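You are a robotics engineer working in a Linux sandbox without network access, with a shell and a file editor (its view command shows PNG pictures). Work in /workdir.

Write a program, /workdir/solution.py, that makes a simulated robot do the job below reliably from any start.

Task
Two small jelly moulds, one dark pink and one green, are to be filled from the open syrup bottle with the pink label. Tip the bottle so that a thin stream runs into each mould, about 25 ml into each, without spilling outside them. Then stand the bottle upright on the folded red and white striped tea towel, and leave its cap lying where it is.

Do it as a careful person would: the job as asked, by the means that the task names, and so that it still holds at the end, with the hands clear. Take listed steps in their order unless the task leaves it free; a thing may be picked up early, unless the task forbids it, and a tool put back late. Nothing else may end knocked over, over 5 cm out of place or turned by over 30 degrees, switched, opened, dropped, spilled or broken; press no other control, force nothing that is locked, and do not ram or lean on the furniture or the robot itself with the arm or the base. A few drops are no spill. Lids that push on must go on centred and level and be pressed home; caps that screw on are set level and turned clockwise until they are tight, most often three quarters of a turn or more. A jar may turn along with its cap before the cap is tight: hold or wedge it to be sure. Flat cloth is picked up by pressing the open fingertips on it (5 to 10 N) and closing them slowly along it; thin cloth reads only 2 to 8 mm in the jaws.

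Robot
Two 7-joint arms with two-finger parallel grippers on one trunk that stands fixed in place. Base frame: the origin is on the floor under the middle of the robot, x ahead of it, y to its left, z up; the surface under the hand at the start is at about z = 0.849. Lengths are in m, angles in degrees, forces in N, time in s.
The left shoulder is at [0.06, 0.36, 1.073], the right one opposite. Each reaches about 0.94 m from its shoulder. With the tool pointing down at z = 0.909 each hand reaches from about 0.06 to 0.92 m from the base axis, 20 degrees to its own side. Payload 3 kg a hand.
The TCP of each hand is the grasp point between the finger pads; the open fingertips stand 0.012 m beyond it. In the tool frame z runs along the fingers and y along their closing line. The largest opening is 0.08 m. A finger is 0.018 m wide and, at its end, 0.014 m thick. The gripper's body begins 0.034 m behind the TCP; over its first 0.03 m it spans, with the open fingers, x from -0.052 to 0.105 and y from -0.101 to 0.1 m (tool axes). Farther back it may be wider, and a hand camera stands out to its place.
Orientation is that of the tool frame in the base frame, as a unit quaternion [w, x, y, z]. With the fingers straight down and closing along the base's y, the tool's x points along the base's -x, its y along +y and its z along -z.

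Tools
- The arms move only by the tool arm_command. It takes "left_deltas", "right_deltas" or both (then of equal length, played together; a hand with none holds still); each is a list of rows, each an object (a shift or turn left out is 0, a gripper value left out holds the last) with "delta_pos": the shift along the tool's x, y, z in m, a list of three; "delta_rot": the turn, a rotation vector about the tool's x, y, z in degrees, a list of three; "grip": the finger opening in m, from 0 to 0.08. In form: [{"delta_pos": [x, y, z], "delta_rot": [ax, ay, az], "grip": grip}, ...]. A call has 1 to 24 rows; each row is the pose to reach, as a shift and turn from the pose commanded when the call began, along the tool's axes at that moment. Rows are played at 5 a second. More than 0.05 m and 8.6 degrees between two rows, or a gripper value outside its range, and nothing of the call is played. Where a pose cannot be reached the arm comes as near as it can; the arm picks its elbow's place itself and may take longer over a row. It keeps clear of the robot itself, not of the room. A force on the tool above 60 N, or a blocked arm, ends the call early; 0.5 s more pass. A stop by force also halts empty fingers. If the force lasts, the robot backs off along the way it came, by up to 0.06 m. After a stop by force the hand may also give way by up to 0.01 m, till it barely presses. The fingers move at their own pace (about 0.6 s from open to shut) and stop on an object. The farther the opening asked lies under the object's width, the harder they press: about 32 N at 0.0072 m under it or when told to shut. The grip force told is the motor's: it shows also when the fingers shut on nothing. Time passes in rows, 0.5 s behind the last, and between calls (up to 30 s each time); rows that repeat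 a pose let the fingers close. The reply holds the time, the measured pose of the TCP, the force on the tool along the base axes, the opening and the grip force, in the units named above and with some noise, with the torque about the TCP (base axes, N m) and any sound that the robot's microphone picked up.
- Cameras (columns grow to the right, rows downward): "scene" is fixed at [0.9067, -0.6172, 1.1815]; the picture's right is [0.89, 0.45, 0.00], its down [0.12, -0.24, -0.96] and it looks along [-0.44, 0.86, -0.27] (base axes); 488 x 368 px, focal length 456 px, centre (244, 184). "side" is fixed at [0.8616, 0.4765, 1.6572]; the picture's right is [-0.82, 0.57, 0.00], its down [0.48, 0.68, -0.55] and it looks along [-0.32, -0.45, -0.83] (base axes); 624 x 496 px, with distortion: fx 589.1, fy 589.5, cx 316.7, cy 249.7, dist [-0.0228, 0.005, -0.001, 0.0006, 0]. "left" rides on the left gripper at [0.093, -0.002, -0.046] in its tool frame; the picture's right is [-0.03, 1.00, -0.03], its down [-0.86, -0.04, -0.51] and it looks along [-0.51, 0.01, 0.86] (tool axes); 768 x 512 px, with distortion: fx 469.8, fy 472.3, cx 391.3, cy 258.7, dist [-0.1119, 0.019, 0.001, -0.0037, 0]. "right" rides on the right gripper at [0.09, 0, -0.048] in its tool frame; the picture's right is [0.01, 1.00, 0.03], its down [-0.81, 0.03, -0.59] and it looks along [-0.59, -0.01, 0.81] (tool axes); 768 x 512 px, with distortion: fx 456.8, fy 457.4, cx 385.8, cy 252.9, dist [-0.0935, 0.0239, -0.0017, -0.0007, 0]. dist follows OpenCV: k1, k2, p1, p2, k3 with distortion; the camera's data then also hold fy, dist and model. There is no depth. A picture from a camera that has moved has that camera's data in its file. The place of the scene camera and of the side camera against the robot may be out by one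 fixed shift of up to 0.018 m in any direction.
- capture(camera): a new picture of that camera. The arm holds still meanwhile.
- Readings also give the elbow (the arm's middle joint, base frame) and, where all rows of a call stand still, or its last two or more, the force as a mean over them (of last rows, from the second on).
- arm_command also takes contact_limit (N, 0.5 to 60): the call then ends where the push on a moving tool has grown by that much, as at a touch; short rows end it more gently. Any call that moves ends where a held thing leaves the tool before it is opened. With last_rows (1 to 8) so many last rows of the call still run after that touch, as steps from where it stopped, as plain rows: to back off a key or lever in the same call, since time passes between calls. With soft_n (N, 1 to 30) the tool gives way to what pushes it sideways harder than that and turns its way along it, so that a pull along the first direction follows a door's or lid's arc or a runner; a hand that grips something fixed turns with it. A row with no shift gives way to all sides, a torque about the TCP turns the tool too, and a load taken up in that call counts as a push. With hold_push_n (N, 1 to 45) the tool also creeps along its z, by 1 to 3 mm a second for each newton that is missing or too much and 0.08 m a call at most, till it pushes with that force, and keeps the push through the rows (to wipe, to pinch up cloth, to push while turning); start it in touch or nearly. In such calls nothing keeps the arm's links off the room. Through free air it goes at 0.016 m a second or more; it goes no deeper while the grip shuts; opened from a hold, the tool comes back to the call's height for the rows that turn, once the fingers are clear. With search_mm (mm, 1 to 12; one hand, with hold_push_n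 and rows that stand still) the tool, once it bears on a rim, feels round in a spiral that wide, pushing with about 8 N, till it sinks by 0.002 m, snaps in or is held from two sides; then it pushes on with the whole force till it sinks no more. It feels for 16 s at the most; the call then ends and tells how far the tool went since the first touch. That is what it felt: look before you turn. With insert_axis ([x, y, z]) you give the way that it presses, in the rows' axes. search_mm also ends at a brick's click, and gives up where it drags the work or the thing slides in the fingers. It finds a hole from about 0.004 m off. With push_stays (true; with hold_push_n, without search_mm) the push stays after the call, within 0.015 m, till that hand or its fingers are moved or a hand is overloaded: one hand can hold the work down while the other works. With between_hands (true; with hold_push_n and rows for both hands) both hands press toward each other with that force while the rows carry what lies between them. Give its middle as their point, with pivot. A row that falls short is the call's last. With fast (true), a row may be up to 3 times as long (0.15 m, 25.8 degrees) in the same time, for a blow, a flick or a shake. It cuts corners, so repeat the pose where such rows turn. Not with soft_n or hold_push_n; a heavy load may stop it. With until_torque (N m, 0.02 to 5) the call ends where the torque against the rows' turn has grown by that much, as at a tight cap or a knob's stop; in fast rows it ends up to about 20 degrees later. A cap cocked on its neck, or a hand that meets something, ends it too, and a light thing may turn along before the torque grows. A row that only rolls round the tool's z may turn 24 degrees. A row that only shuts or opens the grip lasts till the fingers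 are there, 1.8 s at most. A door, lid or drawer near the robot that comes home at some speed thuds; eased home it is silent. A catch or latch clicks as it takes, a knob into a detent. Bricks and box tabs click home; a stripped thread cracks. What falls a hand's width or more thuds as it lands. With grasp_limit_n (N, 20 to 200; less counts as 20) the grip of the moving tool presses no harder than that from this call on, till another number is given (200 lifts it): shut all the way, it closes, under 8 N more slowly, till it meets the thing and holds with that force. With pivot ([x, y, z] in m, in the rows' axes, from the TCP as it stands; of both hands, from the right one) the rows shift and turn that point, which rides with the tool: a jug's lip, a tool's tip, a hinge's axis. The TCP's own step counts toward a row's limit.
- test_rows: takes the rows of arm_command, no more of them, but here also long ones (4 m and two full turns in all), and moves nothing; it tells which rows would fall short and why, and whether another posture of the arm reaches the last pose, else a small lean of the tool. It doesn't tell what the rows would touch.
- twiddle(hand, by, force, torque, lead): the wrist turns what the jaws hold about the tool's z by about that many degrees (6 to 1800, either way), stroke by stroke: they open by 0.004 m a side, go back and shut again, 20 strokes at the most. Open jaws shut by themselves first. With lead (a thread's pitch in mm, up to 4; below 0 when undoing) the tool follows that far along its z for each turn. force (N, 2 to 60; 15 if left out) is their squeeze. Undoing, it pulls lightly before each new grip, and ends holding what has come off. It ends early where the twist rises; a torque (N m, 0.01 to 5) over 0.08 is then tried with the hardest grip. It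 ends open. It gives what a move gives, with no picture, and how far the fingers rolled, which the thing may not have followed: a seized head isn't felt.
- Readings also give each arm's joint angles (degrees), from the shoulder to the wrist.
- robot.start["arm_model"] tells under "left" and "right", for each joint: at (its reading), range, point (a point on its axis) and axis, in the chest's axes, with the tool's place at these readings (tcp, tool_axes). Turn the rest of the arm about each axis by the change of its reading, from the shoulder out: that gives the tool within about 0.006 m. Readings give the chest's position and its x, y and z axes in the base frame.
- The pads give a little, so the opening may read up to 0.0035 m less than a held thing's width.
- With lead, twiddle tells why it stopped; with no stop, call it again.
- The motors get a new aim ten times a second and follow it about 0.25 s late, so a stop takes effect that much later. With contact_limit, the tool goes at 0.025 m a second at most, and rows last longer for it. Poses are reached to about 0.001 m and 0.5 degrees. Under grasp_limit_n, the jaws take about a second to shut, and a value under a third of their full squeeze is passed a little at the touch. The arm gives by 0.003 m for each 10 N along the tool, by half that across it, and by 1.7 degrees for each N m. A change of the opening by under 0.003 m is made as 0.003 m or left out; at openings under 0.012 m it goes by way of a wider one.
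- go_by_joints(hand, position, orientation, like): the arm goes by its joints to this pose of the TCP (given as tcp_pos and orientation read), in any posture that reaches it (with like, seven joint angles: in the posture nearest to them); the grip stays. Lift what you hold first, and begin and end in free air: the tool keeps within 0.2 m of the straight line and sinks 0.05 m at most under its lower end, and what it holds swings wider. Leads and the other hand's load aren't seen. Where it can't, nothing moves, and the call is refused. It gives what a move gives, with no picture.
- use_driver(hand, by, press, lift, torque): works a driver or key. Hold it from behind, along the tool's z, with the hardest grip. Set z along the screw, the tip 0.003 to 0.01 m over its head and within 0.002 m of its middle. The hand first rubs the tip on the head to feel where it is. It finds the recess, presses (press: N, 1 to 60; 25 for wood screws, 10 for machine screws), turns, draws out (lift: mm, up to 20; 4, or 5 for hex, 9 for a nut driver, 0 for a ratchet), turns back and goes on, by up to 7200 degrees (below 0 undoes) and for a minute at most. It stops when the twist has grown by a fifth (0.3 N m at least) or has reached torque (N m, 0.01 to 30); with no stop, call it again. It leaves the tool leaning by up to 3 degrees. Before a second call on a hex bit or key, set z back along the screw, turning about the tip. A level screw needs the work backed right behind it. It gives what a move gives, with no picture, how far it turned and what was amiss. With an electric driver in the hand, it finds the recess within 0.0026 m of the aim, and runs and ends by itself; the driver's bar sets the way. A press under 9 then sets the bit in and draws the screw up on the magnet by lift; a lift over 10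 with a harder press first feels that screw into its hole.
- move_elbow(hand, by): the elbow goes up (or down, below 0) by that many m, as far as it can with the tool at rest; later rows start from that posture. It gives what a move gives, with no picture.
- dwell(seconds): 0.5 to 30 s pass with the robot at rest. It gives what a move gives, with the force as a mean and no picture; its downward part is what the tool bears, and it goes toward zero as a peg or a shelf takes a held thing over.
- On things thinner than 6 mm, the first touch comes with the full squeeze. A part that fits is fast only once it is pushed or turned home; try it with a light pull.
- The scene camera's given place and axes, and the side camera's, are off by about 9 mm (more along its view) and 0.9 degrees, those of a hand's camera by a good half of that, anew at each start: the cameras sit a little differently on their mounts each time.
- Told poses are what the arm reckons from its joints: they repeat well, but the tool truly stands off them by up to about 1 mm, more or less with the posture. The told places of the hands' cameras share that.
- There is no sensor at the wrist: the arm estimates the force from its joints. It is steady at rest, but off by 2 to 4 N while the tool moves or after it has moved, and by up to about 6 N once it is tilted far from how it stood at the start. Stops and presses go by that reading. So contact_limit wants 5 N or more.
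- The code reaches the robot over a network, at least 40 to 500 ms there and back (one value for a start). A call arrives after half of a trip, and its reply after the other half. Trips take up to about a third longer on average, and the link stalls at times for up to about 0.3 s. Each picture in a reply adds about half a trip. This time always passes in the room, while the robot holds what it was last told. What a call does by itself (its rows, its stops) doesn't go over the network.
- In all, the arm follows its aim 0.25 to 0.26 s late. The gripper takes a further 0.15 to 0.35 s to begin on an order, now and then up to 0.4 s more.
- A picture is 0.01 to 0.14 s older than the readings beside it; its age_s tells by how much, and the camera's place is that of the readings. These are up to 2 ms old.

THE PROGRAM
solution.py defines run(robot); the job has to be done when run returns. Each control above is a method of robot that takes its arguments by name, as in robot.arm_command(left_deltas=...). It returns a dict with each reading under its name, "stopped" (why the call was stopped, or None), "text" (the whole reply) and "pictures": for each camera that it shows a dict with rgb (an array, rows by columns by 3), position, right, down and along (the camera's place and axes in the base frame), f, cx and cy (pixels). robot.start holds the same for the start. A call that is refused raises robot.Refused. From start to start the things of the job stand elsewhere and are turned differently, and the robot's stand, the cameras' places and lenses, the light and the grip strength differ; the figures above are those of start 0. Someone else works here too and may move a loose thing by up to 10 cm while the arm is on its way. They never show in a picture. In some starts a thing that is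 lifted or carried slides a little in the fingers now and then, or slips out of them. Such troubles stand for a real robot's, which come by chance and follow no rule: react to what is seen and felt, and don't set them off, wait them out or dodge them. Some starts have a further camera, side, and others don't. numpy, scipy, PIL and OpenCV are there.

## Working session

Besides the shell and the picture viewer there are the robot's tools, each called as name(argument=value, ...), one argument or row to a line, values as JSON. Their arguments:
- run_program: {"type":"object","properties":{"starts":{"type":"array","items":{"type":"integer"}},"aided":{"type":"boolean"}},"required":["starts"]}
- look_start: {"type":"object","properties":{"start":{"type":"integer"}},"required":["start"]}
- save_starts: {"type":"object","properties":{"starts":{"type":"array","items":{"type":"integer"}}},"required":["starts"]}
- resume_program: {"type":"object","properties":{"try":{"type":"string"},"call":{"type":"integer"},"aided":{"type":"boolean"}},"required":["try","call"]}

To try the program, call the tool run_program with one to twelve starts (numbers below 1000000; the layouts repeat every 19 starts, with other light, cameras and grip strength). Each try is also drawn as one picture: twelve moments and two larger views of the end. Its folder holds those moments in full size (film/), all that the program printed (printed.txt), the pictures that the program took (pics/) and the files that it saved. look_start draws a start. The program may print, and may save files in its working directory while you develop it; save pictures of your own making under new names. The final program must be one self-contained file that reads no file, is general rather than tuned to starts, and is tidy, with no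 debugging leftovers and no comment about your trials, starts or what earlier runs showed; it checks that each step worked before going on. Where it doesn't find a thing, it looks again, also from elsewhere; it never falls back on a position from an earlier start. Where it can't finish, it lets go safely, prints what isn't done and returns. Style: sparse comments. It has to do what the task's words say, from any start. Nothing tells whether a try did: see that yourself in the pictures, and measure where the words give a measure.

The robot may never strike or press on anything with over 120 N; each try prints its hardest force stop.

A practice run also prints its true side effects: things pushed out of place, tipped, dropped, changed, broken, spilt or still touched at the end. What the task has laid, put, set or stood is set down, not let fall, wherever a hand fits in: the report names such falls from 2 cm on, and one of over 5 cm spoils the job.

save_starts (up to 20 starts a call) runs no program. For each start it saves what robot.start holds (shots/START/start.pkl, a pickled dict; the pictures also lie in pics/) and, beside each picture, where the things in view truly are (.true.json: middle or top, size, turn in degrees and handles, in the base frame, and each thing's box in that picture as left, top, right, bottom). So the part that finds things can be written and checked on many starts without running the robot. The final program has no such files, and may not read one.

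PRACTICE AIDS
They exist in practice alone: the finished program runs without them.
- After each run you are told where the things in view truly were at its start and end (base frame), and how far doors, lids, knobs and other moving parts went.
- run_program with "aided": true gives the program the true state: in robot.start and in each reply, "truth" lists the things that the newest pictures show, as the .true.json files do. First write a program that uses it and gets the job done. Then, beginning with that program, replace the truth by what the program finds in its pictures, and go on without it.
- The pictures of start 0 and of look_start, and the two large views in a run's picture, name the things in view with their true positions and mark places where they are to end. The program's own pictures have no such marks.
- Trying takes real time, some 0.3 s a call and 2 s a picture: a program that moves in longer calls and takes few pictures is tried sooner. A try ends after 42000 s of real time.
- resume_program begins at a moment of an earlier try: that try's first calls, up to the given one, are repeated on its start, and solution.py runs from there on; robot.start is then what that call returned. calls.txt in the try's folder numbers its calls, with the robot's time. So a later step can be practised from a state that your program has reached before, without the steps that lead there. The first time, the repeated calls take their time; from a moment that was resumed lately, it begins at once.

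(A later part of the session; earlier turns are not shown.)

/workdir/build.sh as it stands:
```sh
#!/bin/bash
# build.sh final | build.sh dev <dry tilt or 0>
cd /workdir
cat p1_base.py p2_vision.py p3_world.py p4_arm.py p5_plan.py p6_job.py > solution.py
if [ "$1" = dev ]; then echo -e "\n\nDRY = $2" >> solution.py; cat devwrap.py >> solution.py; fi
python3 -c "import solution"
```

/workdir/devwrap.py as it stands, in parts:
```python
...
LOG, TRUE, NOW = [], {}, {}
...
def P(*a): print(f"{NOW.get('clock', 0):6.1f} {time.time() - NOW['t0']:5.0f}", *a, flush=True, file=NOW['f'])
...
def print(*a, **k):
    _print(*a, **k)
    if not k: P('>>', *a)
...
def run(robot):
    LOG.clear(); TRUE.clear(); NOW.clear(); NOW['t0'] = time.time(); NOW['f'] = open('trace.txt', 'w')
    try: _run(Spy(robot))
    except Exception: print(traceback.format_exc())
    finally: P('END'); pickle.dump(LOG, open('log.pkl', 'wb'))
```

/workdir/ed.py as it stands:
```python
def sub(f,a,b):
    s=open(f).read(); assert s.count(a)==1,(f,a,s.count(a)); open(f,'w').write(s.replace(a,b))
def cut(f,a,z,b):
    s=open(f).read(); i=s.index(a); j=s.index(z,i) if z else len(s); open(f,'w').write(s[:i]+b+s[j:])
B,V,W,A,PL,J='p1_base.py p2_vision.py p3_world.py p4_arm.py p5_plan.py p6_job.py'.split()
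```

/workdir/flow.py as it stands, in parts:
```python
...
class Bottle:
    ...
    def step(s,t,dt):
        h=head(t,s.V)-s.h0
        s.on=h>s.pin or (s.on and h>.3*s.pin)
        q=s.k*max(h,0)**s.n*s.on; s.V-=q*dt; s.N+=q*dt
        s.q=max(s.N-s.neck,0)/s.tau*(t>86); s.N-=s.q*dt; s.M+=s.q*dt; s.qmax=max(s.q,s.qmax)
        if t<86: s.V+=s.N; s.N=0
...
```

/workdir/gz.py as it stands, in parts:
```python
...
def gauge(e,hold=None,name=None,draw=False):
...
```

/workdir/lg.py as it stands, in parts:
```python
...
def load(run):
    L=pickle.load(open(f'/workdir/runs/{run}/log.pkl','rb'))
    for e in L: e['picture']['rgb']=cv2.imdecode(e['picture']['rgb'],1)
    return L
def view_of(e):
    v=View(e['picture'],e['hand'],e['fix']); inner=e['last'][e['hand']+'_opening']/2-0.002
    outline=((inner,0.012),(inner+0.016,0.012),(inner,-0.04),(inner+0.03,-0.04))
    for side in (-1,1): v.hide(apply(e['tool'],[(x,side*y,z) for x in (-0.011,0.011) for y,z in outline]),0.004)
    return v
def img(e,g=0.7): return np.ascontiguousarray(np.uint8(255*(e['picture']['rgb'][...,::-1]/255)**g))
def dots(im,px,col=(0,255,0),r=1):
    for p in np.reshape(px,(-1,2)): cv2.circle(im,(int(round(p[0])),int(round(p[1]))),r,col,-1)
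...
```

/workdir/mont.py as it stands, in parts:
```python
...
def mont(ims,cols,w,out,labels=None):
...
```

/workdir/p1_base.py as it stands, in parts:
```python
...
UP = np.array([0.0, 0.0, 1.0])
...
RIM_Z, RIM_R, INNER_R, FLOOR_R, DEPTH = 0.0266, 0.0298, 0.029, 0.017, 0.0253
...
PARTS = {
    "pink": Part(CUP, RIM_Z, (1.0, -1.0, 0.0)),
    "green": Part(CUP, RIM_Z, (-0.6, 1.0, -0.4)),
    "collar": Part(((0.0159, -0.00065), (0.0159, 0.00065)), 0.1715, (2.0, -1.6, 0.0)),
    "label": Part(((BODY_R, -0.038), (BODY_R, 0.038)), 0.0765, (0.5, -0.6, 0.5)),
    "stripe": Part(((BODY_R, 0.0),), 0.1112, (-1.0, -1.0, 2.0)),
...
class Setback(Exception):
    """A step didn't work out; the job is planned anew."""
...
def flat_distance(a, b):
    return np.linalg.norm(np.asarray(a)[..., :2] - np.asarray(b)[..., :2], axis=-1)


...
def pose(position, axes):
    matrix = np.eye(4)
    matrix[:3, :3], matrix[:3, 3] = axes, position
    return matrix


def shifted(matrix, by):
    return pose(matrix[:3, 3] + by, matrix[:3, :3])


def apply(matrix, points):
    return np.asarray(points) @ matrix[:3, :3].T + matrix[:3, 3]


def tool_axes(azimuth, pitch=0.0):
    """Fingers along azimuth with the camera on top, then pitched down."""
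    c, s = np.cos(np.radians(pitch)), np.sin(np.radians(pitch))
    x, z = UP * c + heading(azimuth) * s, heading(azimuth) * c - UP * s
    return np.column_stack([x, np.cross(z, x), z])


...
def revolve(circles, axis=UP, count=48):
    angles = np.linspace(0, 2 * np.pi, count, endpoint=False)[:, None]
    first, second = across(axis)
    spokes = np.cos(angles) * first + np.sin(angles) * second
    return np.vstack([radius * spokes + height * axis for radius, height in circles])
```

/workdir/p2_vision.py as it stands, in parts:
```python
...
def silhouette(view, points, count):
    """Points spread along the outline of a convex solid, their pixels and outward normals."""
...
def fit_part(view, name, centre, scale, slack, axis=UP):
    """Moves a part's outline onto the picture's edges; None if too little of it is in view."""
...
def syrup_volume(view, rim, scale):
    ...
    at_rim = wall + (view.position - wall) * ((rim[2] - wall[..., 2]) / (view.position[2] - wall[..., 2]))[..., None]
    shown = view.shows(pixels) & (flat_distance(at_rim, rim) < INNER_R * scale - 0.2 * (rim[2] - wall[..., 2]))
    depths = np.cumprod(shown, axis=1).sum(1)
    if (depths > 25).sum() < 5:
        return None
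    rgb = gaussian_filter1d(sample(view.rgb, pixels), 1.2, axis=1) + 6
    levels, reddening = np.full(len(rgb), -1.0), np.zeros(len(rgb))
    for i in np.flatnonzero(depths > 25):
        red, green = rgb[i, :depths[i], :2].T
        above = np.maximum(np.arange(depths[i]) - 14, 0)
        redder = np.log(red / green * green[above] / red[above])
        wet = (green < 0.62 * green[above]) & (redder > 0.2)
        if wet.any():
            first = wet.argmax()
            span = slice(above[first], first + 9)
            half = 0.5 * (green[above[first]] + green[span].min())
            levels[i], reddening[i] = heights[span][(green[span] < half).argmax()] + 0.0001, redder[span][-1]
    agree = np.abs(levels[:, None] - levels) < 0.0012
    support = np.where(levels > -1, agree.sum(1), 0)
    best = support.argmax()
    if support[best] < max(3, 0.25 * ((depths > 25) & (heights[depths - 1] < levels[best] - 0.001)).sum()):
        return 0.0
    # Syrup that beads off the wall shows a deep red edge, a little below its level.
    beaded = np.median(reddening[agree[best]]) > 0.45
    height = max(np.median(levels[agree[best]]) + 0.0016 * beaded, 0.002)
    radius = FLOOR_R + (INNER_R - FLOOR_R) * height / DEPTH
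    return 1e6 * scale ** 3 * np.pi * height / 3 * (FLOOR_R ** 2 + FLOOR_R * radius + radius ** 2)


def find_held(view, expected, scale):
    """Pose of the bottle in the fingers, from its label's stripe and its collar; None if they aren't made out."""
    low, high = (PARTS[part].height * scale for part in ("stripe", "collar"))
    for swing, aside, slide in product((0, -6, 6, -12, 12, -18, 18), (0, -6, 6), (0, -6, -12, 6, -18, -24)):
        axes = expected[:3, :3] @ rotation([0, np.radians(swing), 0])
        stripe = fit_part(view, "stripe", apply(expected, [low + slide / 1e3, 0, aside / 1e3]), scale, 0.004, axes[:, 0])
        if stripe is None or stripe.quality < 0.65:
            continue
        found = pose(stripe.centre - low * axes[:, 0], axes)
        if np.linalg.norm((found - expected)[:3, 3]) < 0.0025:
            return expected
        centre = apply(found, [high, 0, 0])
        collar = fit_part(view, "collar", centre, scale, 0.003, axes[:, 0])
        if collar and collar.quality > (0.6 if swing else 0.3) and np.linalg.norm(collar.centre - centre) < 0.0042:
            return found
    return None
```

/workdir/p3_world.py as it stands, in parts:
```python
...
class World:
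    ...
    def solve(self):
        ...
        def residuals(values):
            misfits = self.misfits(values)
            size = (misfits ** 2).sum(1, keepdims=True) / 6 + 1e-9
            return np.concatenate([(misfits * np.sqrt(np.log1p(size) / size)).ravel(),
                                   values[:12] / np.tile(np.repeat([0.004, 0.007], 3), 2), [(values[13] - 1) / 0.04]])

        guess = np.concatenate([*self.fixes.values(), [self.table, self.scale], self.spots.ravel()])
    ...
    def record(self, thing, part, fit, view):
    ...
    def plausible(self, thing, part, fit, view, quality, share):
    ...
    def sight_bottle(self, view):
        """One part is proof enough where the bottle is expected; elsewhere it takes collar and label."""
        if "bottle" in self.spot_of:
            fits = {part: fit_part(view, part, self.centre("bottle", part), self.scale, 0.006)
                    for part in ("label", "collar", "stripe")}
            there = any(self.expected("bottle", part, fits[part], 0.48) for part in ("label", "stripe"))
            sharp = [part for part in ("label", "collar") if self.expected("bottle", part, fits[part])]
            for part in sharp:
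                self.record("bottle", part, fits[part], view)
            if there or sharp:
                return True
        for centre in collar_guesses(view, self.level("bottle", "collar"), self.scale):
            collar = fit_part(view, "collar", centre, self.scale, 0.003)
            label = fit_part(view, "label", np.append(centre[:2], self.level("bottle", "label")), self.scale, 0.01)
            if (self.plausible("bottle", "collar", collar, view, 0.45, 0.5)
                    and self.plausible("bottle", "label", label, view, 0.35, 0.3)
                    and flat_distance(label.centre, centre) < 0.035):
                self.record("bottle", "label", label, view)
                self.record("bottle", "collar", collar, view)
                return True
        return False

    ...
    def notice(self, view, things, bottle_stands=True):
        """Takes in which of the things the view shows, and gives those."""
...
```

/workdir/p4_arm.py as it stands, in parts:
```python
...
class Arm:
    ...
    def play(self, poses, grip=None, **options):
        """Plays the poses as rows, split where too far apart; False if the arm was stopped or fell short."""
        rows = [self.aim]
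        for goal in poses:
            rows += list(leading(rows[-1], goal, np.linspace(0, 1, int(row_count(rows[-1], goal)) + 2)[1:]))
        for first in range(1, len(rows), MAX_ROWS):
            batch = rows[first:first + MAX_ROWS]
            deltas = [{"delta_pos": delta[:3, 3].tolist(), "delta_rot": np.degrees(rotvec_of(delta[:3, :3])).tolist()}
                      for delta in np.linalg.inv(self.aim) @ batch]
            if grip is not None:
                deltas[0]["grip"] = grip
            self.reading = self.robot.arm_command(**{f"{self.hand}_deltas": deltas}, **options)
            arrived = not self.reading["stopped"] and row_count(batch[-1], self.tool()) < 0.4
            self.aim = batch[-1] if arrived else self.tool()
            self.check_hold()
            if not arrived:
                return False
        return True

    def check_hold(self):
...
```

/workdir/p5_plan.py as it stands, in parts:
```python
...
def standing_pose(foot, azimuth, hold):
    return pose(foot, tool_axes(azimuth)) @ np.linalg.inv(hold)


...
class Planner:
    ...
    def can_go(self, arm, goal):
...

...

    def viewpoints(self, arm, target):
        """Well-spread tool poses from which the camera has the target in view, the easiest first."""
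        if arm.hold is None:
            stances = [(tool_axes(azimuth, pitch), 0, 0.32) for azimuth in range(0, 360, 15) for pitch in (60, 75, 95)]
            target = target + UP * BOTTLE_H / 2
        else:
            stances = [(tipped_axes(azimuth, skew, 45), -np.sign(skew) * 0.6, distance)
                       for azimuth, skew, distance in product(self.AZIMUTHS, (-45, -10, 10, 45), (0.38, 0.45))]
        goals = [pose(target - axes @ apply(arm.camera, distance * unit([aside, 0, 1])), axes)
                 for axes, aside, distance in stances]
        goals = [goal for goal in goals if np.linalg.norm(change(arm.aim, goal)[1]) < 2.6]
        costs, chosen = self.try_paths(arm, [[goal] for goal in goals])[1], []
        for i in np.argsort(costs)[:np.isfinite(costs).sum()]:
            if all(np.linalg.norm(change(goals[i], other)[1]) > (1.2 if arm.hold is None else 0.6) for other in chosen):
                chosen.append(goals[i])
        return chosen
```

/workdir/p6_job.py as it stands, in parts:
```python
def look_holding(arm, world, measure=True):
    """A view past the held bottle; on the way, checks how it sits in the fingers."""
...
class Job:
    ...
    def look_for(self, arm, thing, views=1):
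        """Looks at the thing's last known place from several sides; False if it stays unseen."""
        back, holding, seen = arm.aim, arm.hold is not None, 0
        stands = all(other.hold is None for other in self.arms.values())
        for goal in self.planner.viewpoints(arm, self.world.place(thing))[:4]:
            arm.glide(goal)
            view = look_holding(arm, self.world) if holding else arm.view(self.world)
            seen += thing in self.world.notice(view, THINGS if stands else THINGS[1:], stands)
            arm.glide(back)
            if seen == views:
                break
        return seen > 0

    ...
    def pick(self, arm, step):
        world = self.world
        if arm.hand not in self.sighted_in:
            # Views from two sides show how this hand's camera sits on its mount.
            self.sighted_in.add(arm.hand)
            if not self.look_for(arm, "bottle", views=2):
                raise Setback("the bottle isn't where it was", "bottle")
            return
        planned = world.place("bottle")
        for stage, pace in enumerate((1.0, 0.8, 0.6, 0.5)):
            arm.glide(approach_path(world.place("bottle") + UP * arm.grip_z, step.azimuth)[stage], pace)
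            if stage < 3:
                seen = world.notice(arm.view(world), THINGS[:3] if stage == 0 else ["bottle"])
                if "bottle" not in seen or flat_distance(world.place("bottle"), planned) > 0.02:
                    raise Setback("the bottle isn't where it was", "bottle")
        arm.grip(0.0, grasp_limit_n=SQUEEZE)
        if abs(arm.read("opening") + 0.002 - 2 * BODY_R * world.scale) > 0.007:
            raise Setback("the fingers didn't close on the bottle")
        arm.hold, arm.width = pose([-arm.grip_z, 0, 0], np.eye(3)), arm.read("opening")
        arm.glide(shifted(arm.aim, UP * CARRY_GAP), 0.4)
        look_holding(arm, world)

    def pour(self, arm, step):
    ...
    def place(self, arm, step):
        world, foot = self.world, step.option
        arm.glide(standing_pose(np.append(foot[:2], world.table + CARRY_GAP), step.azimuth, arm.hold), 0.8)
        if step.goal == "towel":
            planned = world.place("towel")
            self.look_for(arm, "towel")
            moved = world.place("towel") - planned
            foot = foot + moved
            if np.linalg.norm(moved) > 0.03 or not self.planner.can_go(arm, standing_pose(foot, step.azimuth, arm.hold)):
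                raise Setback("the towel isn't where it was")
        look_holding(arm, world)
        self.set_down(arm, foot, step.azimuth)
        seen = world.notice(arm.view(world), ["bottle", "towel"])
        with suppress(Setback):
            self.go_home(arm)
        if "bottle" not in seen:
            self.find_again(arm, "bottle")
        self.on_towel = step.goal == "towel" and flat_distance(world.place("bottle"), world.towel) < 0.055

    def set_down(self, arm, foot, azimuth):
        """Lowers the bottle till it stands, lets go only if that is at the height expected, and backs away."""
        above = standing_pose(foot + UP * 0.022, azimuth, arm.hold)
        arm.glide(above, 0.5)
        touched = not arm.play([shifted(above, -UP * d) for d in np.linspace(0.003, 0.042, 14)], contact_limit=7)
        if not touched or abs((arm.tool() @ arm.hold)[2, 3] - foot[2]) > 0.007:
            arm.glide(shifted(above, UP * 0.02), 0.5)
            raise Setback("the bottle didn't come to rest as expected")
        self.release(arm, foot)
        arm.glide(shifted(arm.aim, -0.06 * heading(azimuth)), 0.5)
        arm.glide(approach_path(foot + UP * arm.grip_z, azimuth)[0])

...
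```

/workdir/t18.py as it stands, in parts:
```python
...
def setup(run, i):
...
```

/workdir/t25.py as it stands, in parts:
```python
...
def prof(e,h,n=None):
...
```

```bash
cd /workdir; head -24 runs/015_start28/trace.txt | tail -17 | cut -c1-130; python3 - <<'EOF'
from gz import *
ims=[];lab=[]
L=load('015_start28')
for i in (7,8,39,74):
    e=L[i]; im=img(e); v=view_of(e); s=e['scale']
    b=e['tool']@e['hold'] if e['hold'] is not None else pose(e['places']['bottle'],tool_axes(0))
    out=[]
    for part in ('collar','stripe')+(('label',) if i==74 else ()):
        c=apply(b,[PARTS[part].height*s,0,0]); f=fit_part(v,part,c,s,.004,b[:3,0]); out+=[part,(f.centre-c)@b[:3,:3]*1000,round(f.quality,2),round(f.share,2)]
        dots(im,silhouette(v,c+s*revolve(PARTS[part].circles,b[:3,0]),60)[1],(0,0,255))
    print(i,*out); ims.append(im); lab.append(str(i))
mont(ims,2,700,'v/a.png',lab)
ims=[];lab=[]
for run,idx in (('015_start28',(34,35,36,37,38,39)),('015_start21',(27,28,42,43,44,45))):
    L=load(run)
    for i in idx:
        V,f,im=gauge(L[i],draw=True); ims.append(im); lab.append(f'{run[-2:]} #{i} {V:.1f}'); print(i,(f.centre-L[i]['places'][L[i]['step'][2]]-UP*RIM_Z*L[i]['scale'])*1000,round(f.share,2),end=' | ')
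mont(ims,6,260,'v/b.png',lab)
EOF
```

```text
   6.1    11 #1 r -bottle -towel z-1.0 s1.006 n3 [-0.3  1.6  0.4  2.7  1.1 -0.7]
   6.1    13 STEP call 4 pick right None 120 None
  15.4    25 #2 r bottle[ 1.7 -0.4] -pink -green towel[-8.5  2.1] z-1.3 s1.005 n3 [-0.3  2.2  0.5  2.8  3.   1.2]
  22.1    36 STEP call 9 pick right None 120 None
  30.5    48 #3 r bottle[ 0.6 -0.5] -pink -green z0.7 s1.002 n3 [ 0.5  2.6 -0.4  3.   2.9  2. ]
  32.5    53 #4 r bottle[0.5 0.2] z-0.5 s1.004 n3 [1.4 2.5 0.  2.7 4.4 2.8]
  34.6    57 #5 r bottle[0.5 0.2] z-0.6 s1.005 n3 [1.9 2.3 0.  3.7 6.2 3.4]
  38.5    62 grip 0.0555 22.1 z 0.0987 [3.6, 2.3, 0.6] foot None
  40.3    67 #6 held [-0. -0. -0.] [0. 0.] 0.0555
  40.3    68 STEP call 20 pour right pink 105 35
  47.7    84 #7 held NONE 0.0555
  47.7    84 #7 r pink[0.8 0.4] z-0.7 s1.005 n3 [1.9 2.4 0.3 3.2 5.8 4. ]
  47.7    84 #7 tilt 50.00 real 49.91 V 0.0
  50.0    90 #8 held NONE 0.0555
  50.0    90 #8 r pink[0.8 0.4] z-0.5 s1.004 n3 [1.8 2.3 0.3 3.6 5.5 3.9]
  50.0    90 #8 tilt 65.00 real 64.94 V 0.0
  53.0    97 #9 tilt 84.00 real 84.07 V 0.0
7 collar [0.5 0.9 0. ] 0.66 1.0 stripe [0.4 0.4 0.8] 0.62 0.26
8 collar [ 0.7  0.1 -1.2] 0.58 1.0 stripe [0.3 0.2 0.9] 0.64 0.26
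39 collar [0.3 0.5 0.1] 0.54 1.0 stripe [1.7 0.4 1.8] 0.48 0.28
74 collar [-5.4  1.9 -0. ] 0.18 1.0 stripe [-3.5 -3.6 -1.7] 0.11 1.0 label [-5.   3.2  4.8] 0.15 1.0
34 [0.2 0.  0.5] 0.14 | 35 [0.2 0.  0.3] 0.14 | 36 [-0.2  0.2  0.8] 0.14 | 37 [-0.2  0.1  0.5] 0.14 | 38 [-0.2 -0.4  0. ] 0.14 | 39 [ 0.1 -0.2  0.9] 0.7 | 27 [-0.   0.   0.4] 0.11 | 28 [-0.1 -0.2  1. ] 1.0 | 42 [-0.1 -0.1  0.5] 0.11 | 43 [ 0.  -0.1  0.2] 0.1 | 44 [-0.   0.1  0.5] 0.1 | 45 [-0.1 -0.2  0.7] 1.0 | 
```

View /workdir/v/a.png

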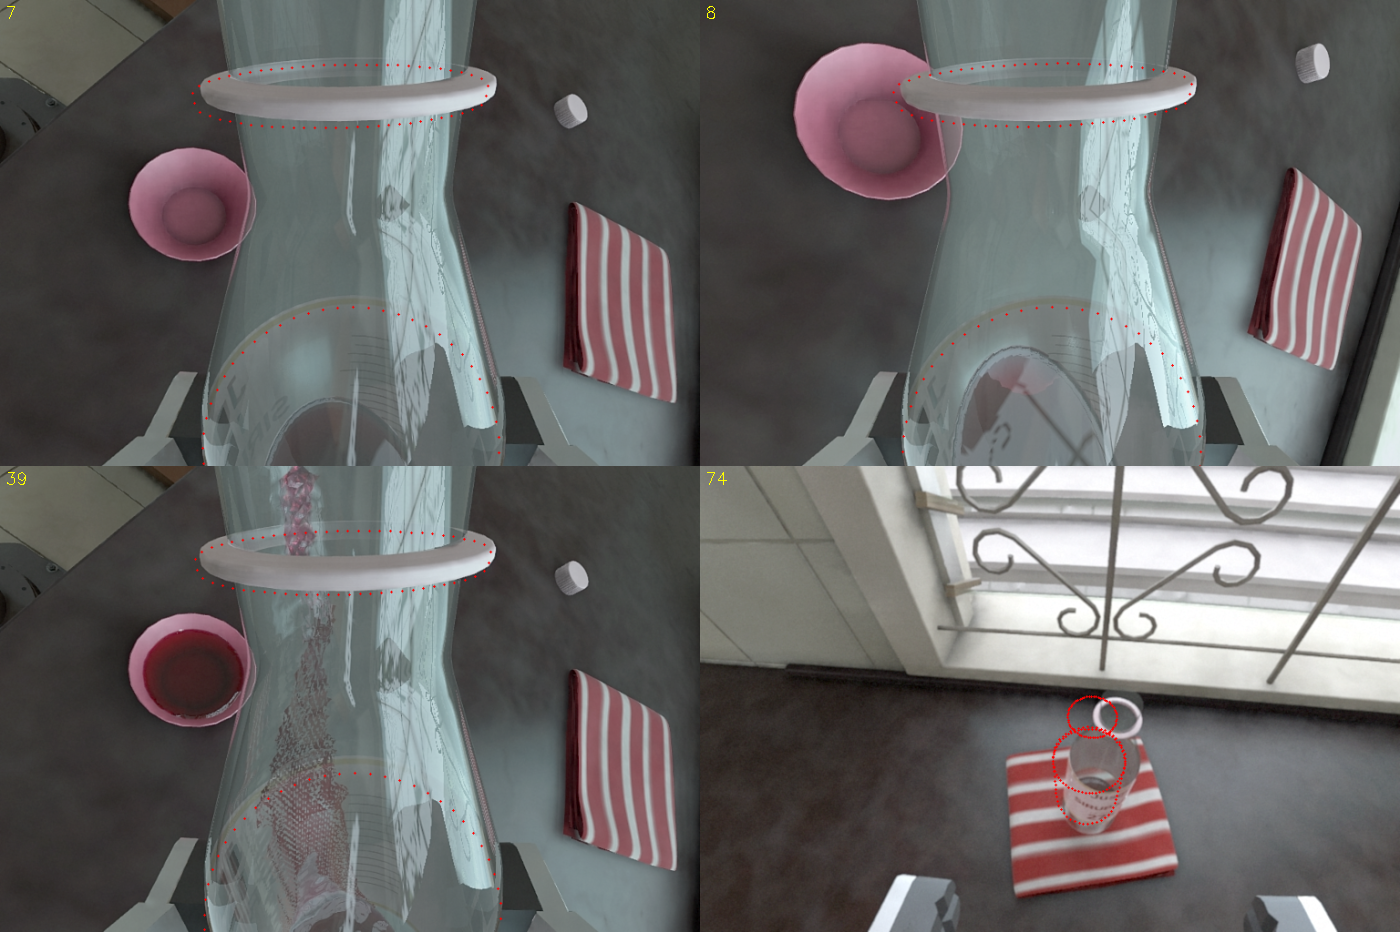

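View /workdir/v/b.png

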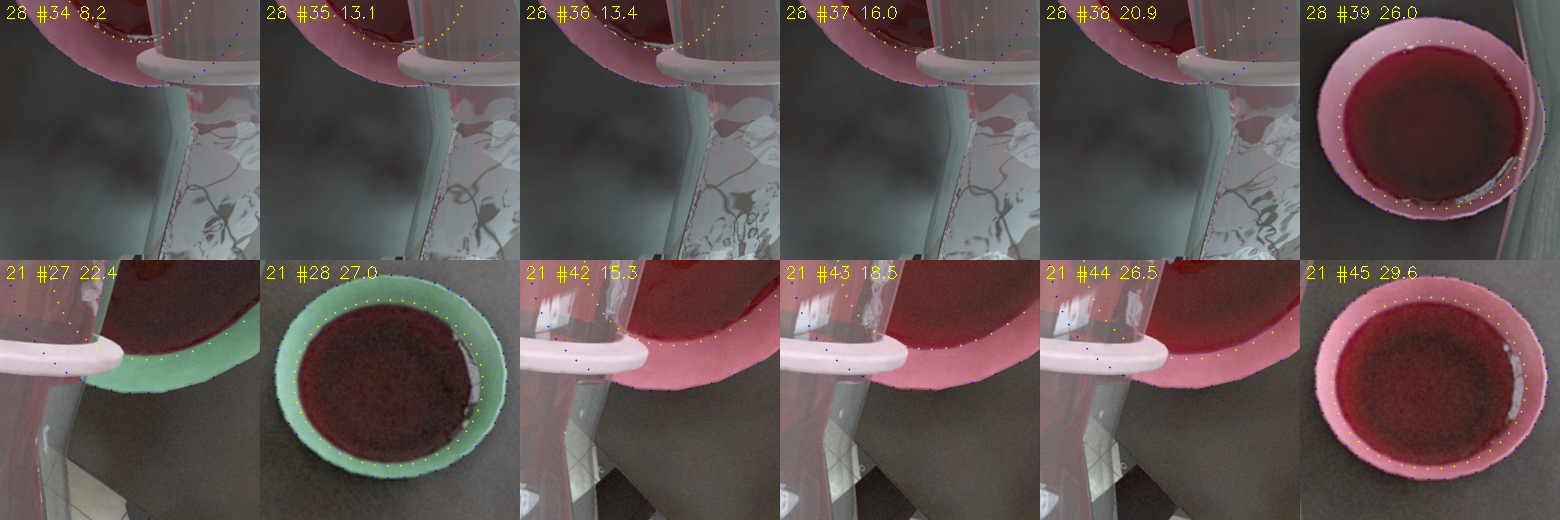

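```bash
cd /workdir && python3 - <<'EOF'
from t25 import *
import glob
for run in sorted(glob.glob('runs/015*')):
    L=load(run[5:]); R={}
    for i,e in enumerate(L):
        if e['hold'] is None or e['step'][0]!='pour': continue
        p=prof(e,e['hold'])
        if p: R.setdefault(e['step'][2],[]).append(np.r_[p[1][1:3],p[2][1:3]])
    for n,r in R.items(): print(run[9:],n,'max g',np.max(r,0)[:2],'min r',np.min(r,0)[2:],'last',r[-1])
    t=L[-1]['true']['bottle']; print('   ',t['size'],t['foot_top_z'],(t['centre']-L[-1]['places']['bottle'])*1000)
print(t); print(L[-1]['true']['towel'])
EOF
```

```text
start20 green max g [58 28] min r [31 67] last [58 28 31 67]
start20 pink max g [64 34] min r [18 54] last [64 34 18 54]
    [0.056, 0.056, 0.188] [0.881, 1.07] [-0.9  0.3 94. ]
start21 green max g [69 41] min r [25 45] last [67 41 25 45]
start21 pink max g [66 38] min r [16 30] last [66 37 16 49]
    [0.057, 0.057, 0.192] [0.902, 1.094] [-0.1  0.3 96.7]
start26 pink max g [74 43] min r [18 49] last [60 39 24 49]
start26 green max g [63 37] min r [28 56] last [59 37 30 56]
    [0.057, 0.057, 0.192] [0.894, 1.087] [ 3.8  6.3 97.4]
start28 pink max g [74 68] min r [-6 -4] last [65 30 20 72]
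start28 green max g [62 41] min r [21 25] last [48 41 21 25]
    [0.056, 0.056, 0.188] [0.873, 1.066] [ -0.8 -11.5  94.5]
start32 pink max g [69 38] min r [13 40] last [62 38 16 40]
start32 green max g [62 40] min r [20 37] last [62 40 20 37]
    [0.057, 0.057, 0.191] [0.894, 1.087] [ 3.  -0.4 98.2]
start7 pink max g [ 75 195] min r [  8 -66] last [73 53  8 19]
start7 green max g [70 41] min r [24 31] last [45 41 24 31]
    [0.057, 0.057, 0.192] [0.895, 1.087] [-0.7  1.1 96.8]
{'name': 'table rose syrup bottle', 'centre': [0.846, -0.215, 0.991], 'size': [0.057, 0.057, 0.192], 'yaw': 0.0, 'tilt': 0, 'foot_top_z': [0.895, 1.087]}
{'name': 'folded tea towel', 'centre': [0.848, -0.216, 0.892], 'corners': [[0.772, -0.297, 0.896], [0.937, -0.282, 0.895], [0.924, -0.135, 0.896], [0.758, -0.15, 0.895]], 'top_z': 0.901}
```

```bash
cd /workdir && python3 - <<'EOF'
from ed import *
cut(V,"        red, green = rgb[i, :depths[i], :2].T","    agree = np.abs(",'''        red, green = rgb[i, :depths[i], :2].T
        redness, above = np.log(red / green), np.maximum(np.arange(depths[i]) - 14, 0)
        wet = (green < 0.62 * green[above]) & (redness > redness[above] + 0.2)
        if wet.any():
            dry = above[wet.argmax()]
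            darkest = green[dry:wet.argmax() + 9].min()
            edge = dry + (green[dry:] < 0.5 * (green[dry] + darkest)).argmax()
            levels[i], reddening[i] = heights[edge] + 0.0001, redness[edge:edge + 10].max() - redness[above[edge]]
''')
sub(V,"    beaded = np.median(reddening[agree[best]]) > 0.45\n","    beaded = np.median(reddening[agree[best]]) > 0.45; DBG.append(np.median(reddening[agree[best]]))\n")
EOF
cat > t27.py <<'EOF'
import lg
from gz import *
import glob
lg.DBG=[]
for run in sorted(glob.glob('runs/'+sys.argv[1]+'*')):
    L=load(run[5:]); out=[]; h=L[8]['hold'] if run[5:8]<'015' else None
    for i,e in enumerate(L):
        if e['hold'] is None or e['step'][0]!='pour': continue
        V=gauge(e,h)[0]
        if V and V>6: out.append(f'{V:.0f}:{lg.DBG[-1]*100:.0f}')
    print(run[5:],*out)
EOF
python3 t27.py '01[345]'; python3 - <<'EOF'
import pickle,glob,os
for run in sorted(glob.glob('/workdir/runs/01[0235]*')):
    if not os.path.exists(run+'/log.pkl'): continue
    L=pickle.load(open(run+'/log.pkl','rb'))
    for e in L:
        if e['hold'] is None and e['step'] and e['step'][2]=='towel' and 'bottle' in e['true']: print(run[14:],e['true']['bottle'].get('tilt'),end='; '); break
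EOF
```

```text
013_start21 11:113 15:30 7:94 16:114 25:87 25:92 25:97 25:104 25:108 25:95 25:102 25:117 29:106 33:25 16:31 16:31 23:28 38:26 40:26
013_start31 11:129 15:152 19:152 22:162 26:31 9:124 13:136 16:144 19:141 21:150 24:163 26:118
014_start31 25:163 24:184 25:154 25:155 26:157 26:151 27:28 27:29 26:30 26:31 26:31
015_start20 7:125 10:124 13:121 16:131 19:151 22:127 25:113 9:120 12:93 15:126 18:123 21:100 26:110
015_start21 7:137 13:109 17:160 22:163 27:113 10:86 15:70 22:55 26:79 30:82
015_start26 8:92 11:114 14:113 16:140 19:129 22:133 26:107 7:139 9:139 12:139 15:130 17:160 20:138 22:138 26:93
015_start28 7:62 10:73 13:63 13:34 19:73 21:93 26:114 7:145 10:139 12:136 16:123 18:127 21:152 23:136 26:29
015_start32 7:84 11:86 14:74 17:93 19:114 23:105 26:88 7:125 9:133 13:113 15:142 18:126 21:126 26:67
015_start7 9:115 14:89 18:94 21:95 26:76 9:117 12:110 16:91 19:94 21:115 25:30
010_start14 0; 010_start18 1; 010_start2 0; 010_start4 1; 010_start6 1; 010_start7 1; 010_start8 1; 012_start20 0; 012_start21 0; 012_start26 90; 012_start30 1; 012_start31 1; 012_start32 0; 013_start21 4; 013_start31 1; 015_start20 0; 015_start21 0; 015_start26 1; 015_start28 4; 015_start32 1; 015_start7 0; 
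```

```bash
cd /workdir && python3 - <<'EOF'
from ed import *
sub(V,"> 0.45; DBG.append(np.median(reddening[agree[best]]))","> 0.42")
sub(V,"        if stripe is None or stripe.quality < 0.65:\n","        if stripe is None or stripe.quality < 0.42:\n")
sub(V,"""        if collar and collar.quality > (0.6 if swing else 0.3) and np.linalg.norm(collar.centre - centre) < 0.0042:
            return found
""","""        if collar is None or collar.quality < 0.3 or np.linalg.norm(collar.centre - centre) > 0.0042:
            continue
        if stripe.quality + collar.quality > (1.5 if swing else 1.0):
            return found
""")
cut(W,"            if (self.plausible(\"bottle\", \"collar\", collar","        return False\n\n    def sight_towel",'''            if not self.plausible("bottle", "collar", collar, view, 0.45, 0.5):
                continue
            if self.plausible("bottle", "label", label, view, 0.35, 0.3) and flat_distance(label.centre, centre) < 0.035:
                self.record("bottle", "label", label, view)
            elif not known or collar.quality < 0.75 or flat_distance(centre, self.place("bottle")) > 0.03:
                continue
            self.record("bottle", "collar", collar, view)
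            return True
''')
sub(W,'''        if "bottle" in self.spot_of:
            fits = {part''','''        known = "bottle" in self.spot_of
        if known:
            fits = {part''')
sub(PL,"""            stances = [(tool_axes(azimuth, pitch), 0, 0.32) for azimuth in range(0, 360, 15) for pitch in (60, 75, 95)]
""","""            stances = [(tool_axes(azimuth, pitch), 0, 0.32) for azimuth, pitch in product(range(0, 360, 15), pitches)]
""")
sub(PL,"    def viewpoints(self, arm, target):","    def viewpoints(self, arm, target, pitches=(60, 75, 95)):")
sub(J,"""        for goal in self.planner.viewpoints(arm, self.world.place(thing))[:4]:
""","""        target = self.world.place(thing)
        goals = self.planner.viewpoints(arm, target)
        if len(goals) < 2 and not holding:
            goals += self.planner.viewpoints(arm, target, pitches=(20, 40))
        for goal in goals[:4]:
""")
cut(J,"            foot = foot + moved\n","        look_holding(arm, world)\n        self.set_down",'''            there = standing_pose(foot + moved, step.azimuth, arm.hold)
            if np.linalg.norm(moved) < 0.03 and self.planner.can_go(arm, there):
                foot = foot + moved
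            elif flat_distance(foot, world.towel) > 0.036 or np.linalg.norm(moved) > 0.02:
                raise Setback("the towel isn't where it was")
''')
sub(J,"""        touched = not arm.play([shifted(above, -UP * d) for d in np.linspace(0.003, 0.042, 14)], contact_limit=7)
""","""        depths = np.cumsum(np.repeat([0.003, 0.0012, 0.003], [6, 10, 4]))
        touched = not arm.play([shifted(above, -UP * depth) for depth in depths], contact_limit=7)
""")
sub('devwrap.py',"finally: P('END');","finally: P('END', 'tilt', TRUE.get('bottle', {}).get('tilt'));")
EOF
python3 - <<'EOF'
from t18 import *
j,e=setup('015_start28',74); w=j.world; w.bases['bottle']=.01; w.fixes['left']=e['fix']
print(w.notice(view_of(e),['bottle']), (w.place('bottle')-e['places']['bottle'])*1000)
EOF
./build.sh dev 0
```

```text
Traceback (most recent call last):
  File "<stdin>", line 3, in <module>
  File "<string>", line 558, in notice
  File "<string>", line 535, in sight_bottle
  File "<string>", line 486, in record
  File "<string>", line 471, in solve
    return func(*args, **kwargs)
    raise ValueError("Method 'lm' doesn't work when the number of "
                     "residuals is less than the number of variables.")
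ValueError: Method 'lm' doesn't work when the number of residuals is less than the number of variables.
```

```bash
cd /workdir && python3 - <<'EOF'
from ed import *
sub(W,"""            return np.concatenate([(misfits * np.sqrt(np.log1p(size) / size)).ravel(),
                                   values[:12] / np.tile(np.repeat([0.004, 0.007], 3), 2), [(values[13] - 1) / 0.04]])
""","""            priors = [values[:12] / np.tile(np.repeat([0.004, 0.007], 3), 2), [(values[13] - 1) / 0.04]]
            return np.concatenate([(misfits * np.sqrt(np.log1p(size) / size)).ravel(), *priors, (values - guess)[14:]])
""")
EOF
python3 - <<'EOF'
from t18 import *
j,e=setup('015_start28',74); w=j.world; w.bases['bottle']=.01; w.fixes['left']=e['fix']
print(w.notice(view_of(e),['bottle']), (w.place('bottle')-e['places']['bottle'])*1000)
EOF
./build.sh dev 0
```

```text
{'bottle'} [ -1.9 -16.4  -1.6]
```

run_program(
  starts=[60,61,62,63,65,67,71,72],
  aided=true,
)

```text
start 60: the program ran to its end; ended at 173 s after 128 calls; force stops 0; side effects: none; picture: runs/016_start60/film.png
truly, at the start (base frame, m): table rose syrup bottle middle [0.56, 0.218, 0.958], turned -66.0 degrees; pink jelly mould middle [0.581, -0.145, 0.878], turned -78.0 degrees; green jelly mould middle [0.595, -0.345, 0.878], turned 5.0 degrees; folded tea towel middle [0.872, 0.134, 0.872]
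truly, at the end (base frame, m): table rose syrup bottle middle [0.875, 0.136, 0.968], turned -85.0 degrees; pink jelly mould middle [0.581, -0.145, 0.878], turned -78.0 degrees; green jelly mould middle [0.595, -0.345, 0.878], turned 5.0 degrees; folded tea towel middle [0.872, 0.134, 0.871]
truly, parts that move: sink window first slat turns from 0 (shut) to 70 (open) degrees: 60 at the start, 60 to 60 on the way, 60 at the end; sink window second slat turns from 0 (shut) to 70 (open) degrees: 60 at the start, 60 to 60 on the way, 60 at the end; sink window third slat turns from 0 (shut) to 70 (open) degrees: 60 at the start, 60 to 60 on the way, 60 at the end; sink window fourth slat turns from 0 (shut) to 70 (open) degrees: 60 at the start, 60 to 60 on the way, 60 at the end
The pink mould holds about 25.3 ml.
The green mould holds about 25.2 ml.
Done: both moulds are filled and the bottle stands on the towel.

start 61: the program ran to its end; ended at 163 s after 174 calls; force stops 0; side effects: none; picture: runs/016_start61/film.png
truly, at the start (base frame, m): table rose syrup bottle middle [0.638, 0.118, 0.944], turned -26.0 degrees; pink jelly mould middle [0.503, -0.053, 0.865], turned -53.0 degrees; green jelly mould middle [0.51, -0.299, 0.865], turned -75.0 degrees; folded tea towel middle [0.858, -0.056, 0.86]; lid middle [0.832, 0.135, 0.86], turned 126.0 degrees
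truly, at the end (base frame, m): table rose syrup bottle middle [0.861, -0.054, 0.955], turned -75.0 degrees; pink jelly mould middle [0.503, -0.053, 0.865], turned -53.0 degrees; green jelly mould middle [0.51, -0.299, 0.865], turned -75.0 degrees; folded tea towel middle [0.858, -0.056, 0.859]
truly, parts that move: sink window first slat turns from 0 (shut) to 70 (open) degrees: 60 at the start, 60 to 60 on the way, 60 at the end; sink window second slat turns from 0 (shut) to 70 (open) degrees: 60 at the start, 60 to 60 on the way, 60 at the end; sink window third slat turns from 0 (shut) to 70 (open) degrees: 60 at the start, 60 to 60 on the way, 60 at the end; sink window fourth slat turns from 0 (shut) to 70 (open) degrees: 60 at the start, 60 to 60 on the way, 60 at the end
The pink mould holds about 23.1 ml.
The green mould holds about 26.2 ml.
Done: both moulds are filled and the bottle stands on the towel.

start 62: the program ran to its end; ended at 198 s after 125 calls; force stops 0; side effects: none; picture: runs/016_start62/film.png
truly, at the start (base frame, m): table rose syrup bottle middle [0.667, 0.302, 0.963], turned -68.0 degrees; pink jelly mould middle [0.655, 0.084, 0.882], turned 67.0 degrees; green jelly mould middle [0.589, -0.097, 0.882], turned -18.0 degrees; folded tea towel middle [0.901, 0.312, 0.877]
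truly, at the end (base frame, m): table rose syrup bottle middle [0.909, 0.309, 0.972], turned -97.0 degrees; pink jelly mould middle [0.655, 0.084, 0.882], turned 67.0 degrees; green jelly mould middle [0.589, -0.097, 0.882], turned -18.0 degrees; folded tea towel middle [0.907, 0.308, 0.876]
truly, parts that move: sink window third slat turns from 0 (shut) to 70 (open) degrees: 60 at the start, 60 to 60 on the way, 60 at the end; sink window second slat turns from 0 (shut) to 70 (open) degrees: 60 at the start, 60 to 60 on the way, 60 at the end; sink window fourth slat turns from 0 (shut) to 70 (open) degrees: 60 at the start, 60 to 60 on the way, 60 at the end; sink window first slat turns from 0 (shut) to 70 (open) degrees: 60 at the start, 60 to 60 on the way, 60 at the end
The pink mould holds about 24.0 ml.
The green mould holds about 28.6 ml.
Done: both moulds are filled and the bottle stands on the towel.

start 63: the program ran to its end; ended at 169 s after 126 calls; force stops 0; side effects: none; picture: runs/016_start63/film.png
truly, at the start (base frame, m): table rose syrup bottle middle [0.503, 0.52, 0.968], turned -19.0 degrees; pink jelly mould middle [0.498, 0.718, 0.887], turned 174.0 degrees; green jelly mould middle [0.492, 0.33, 0.887], turned 42.0 degrees; folded tea towel middle [0.818, 0.584, 0.882]; lid middle [0.302, 0.89, 0.882], turned -123.0 degrees
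truly, at the end (base frame, m): table rose syrup bottle middle [0.818, 0.584, 0.978], turned -79.0 degrees; pink jelly mould middle [0.498, 0.718, 0.887], turned 174.0 degrees; green jelly mould middle [0.492, 0.33, 0.887], turned 42.0 degrees; folded tea towel middle [0.818, 0.584, 0.881]
truly, parts that move: sink window first slat turns from 0 (shut) to 70 (open) degrees: 60 at the start, 60 to 60 on the way, 60 at the end; sink window second slat turns from 0 (shut) to 70 (open) degrees: 60 at the start, 60 to 60 on the way, 60 at the end; sink window third slat turns from 0 (shut) to 70 (open) degrees: 60 at the start, 60 to 60 on the way, 60 at the end; sink window lever turns from -35 (shut) to 35 (open) degrees: 25 at the start, 25 to 25 on the way, 25 at the end; sink window fourth slat turns from 0 (shut) to 70 (open) degrees: 60 at the start, 60 to 60 on the way, 60 at the end; sink window fifth slat turns from 0 (shut) to 70 (open) degrees: 60 at the start, 60 to 60 on the way, 60 at the end
The green mould holds about 25.5 ml.
The pink mould holds about 23.0 ml.
Done: both moulds are filled and the bottle stands on the towel.

start 65: the program ran to its end; ended at 178 s after 132 calls; force stops 0; side effects: none; picture: runs/016_start65/film.png
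truly, at the start (base frame, m): table rose syrup bottle middle [0.586, -0.136, 0.974], turned -91.0 degrees; pink jelly mould middle [0.671, -0.197, 0.893], turned 148.0 degrees; green jelly mould middle [0.394, -0.426, 0.893], turned -30.0 degrees; folded tea towel middle [0.813, -0.488, 0.887]
truly, at the end (base frame, m): table rose syrup bottle middle [0.811, -0.488, 0.985], turned -76.0 degrees; pink jelly mould middle [0.671, -0.197, 0.893], turned 148.0 degrees; green jelly mould middle [0.394, -0.426, 0.893], turned -30.0 degrees; folded tea towel middle [0.813, -0.488, 0.886]; scale pan middle [0.708, 0.74, 1.074], slid to 0.002 (shut 0.0, open 0.024)
truly, parts that move: scale pan slides from 0 (shut) to 24 (open) mm: 2 at the start, 2 to 2 on the way, 2 at the end; sink window first slat turns from 0 (shut) to 70 (open) degrees: 60 at the start, 60 to 60 on the way, 60 at the end; sink window second slat turns from 0 (shut) to 70 (open) degrees: 60 at the start, 60 to 60 on the way, 60 at the end; sink window third slat turns from 0 (shut) to 70 (open) degrees: 60 at the start, 60 to 60 on the way, 60 at the end
The pink mould holds about 25.7 ml.
The green mould holds about 24.5 ml.
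Done: both moulds are filled and the bottle stands on the towel.

start 67: the program ran to its end; ended at 178 s after 131 calls; force stops 0; side effects: none; picture: runs/016_start67/film.png
truly, at the start (base frame, m): table rose syrup bottle middle [0.667, 0.359, 0.984], turned -119.0 degrees; pink jelly mould middle [0.797, 0.414, 0.902], turned -168.0 degrees; green jelly mould middle [0.585, 0.007, 0.902], turned -69.0 degrees; folded tea towel middle [0.84, 0.023, 0.896]
truly, at the end (base frame, m): table rose syrup bottle middle [0.84, 0.022, 0.994], turned -164.0 degrees; pink jelly mould middle [0.797, 0.414, 0.902], turned -168.0 degrees; green jelly mould middle [0.585, 0.007, 0.902], turned -69.0 degrees; folded tea towel middle [0.84, 0.023, 0.895]
truly, parts that move: sink window first slat turns from 0 (shut) to 70 (open) degrees: 60 at the start, 60 to 60 on the way, 60 at the end; sink window second slat turns from 0 (shut) to 70 (open) degrees: 60 at the start, 60 to 60 on the way, 60 at the end; sink window third slat turns from 0 (shut) to 70 (open) degrees: 60 at the start, 60 to 60 on the way, 60 at the end; sink window fourth slat turns from 0 (shut) to 70 (open) degrees: 60 at the start, 60 to 60 on the way, 60 at the end
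The green mould holds about 24.4 ml.
The pink mould holds about 29.4 ml.
Done: both moulds are filled and the bottle stands on the towel.

start 71: the program ran to its end; ended at 269 s after 178 calls; force stops 0; side effects: none; picture: runs/016_start71/film.png
truly, at the start (base frame, m): table rose syrup bottle middle [0.61, 0.496, 0.985], turned -32.0 degrees; pink jelly mould middle [0.749, 0.271, 0.903], turned 112.0 degrees; green jelly mould middle [0.925, -0.102, 0.903], turned -18.0 degrees; folded tea towel middle [0.937, 0.106, 0.897]
truly, at the end (base frame, m): table rose syrup bottle middle [0.933, 0.109, 0.996], turned -107.0 degrees; pink jelly mould middle [0.749, 0.271, 0.903], turned 112.0 degrees; green jelly mould middle [0.925, -0.102, 0.903], turned -18.0 degrees; folded tea towel middle [0.937, 0.106, 0.896]
truly, parts that move: sink window first slat turns from 0 (shut) to 70 (open) degrees: 60 at the start, 60 to 60 on the way, 60 at the end; sink window second slat turns from 0 (shut) to 70 (open) degrees: 60 at the start, 60 to 60 on the way, 60 at the end; sink window third slat turns from 0 (shut) to 70 (open) degrees: 60 at the start, 60 to 60 on the way, 60 at the end
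The pink mould holds about 23.7 ml.
The green mould holds about 26.6 ml.
Done: both moulds are filled and the bottle stands on the towel.

start 72: the program ran to its end; ended at 166 s after 180 calls; force stops 0; side effects: none; picture: runs/016_start72/film.png
truly, at the start (base frame, m): table rose syrup bottle middle [0.755, 0.299, 0.949], turned -24.0 degrees; pink jelly mould middle [0.686, 0.15, 0.87], turned 123.0 degrees; green jelly mould middle [0.527, -0.164, 0.87], turned 3.0 degrees; folded tea towel middle [0.903, 0.011, 0.864]
truly, at the end (base frame, m): table rose syrup bottle middle [0.901, 0.011, 0.958], turned -84.0 degrees; pink jelly mould middle [0.686, 0.15, 0.87], turned 123.0 degrees; green jelly mould middle [0.527, -0.164, 0.87], turned 3.0 degrees; folded tea towel middle [0.903, 0.011, 0.864]
truly, parts that move: sink window first slat turns from 0 (shut) to 70 (open) degrees: 60 at the start, 60 to 60 on the way, 60 at the end; sink window second slat turns from 0 (shut) to 70 (open) degrees: 60 at the start, 60 to 60 on the way, 60 at the end; sink window third slat turns from 0 (shut) to 70 (open) degrees: 60 at the start, 60 to 60 on the way, 60 at the end; sink window fourth slat turns from 0 (shut) to 70 (open) degrees: 60 at the start, 60 to 60 on the way, 60 at the end; sink window fifth slat turns from 0 (shut) to 70 (open) degrees: 60 at the start, 60 to 60 on the way, 60 at the end
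The pink mould holds about 22.7 ml.
The green mould holds about 26.2 ml.
Done: both moulds are filled and the bottle stands on the towel.
```

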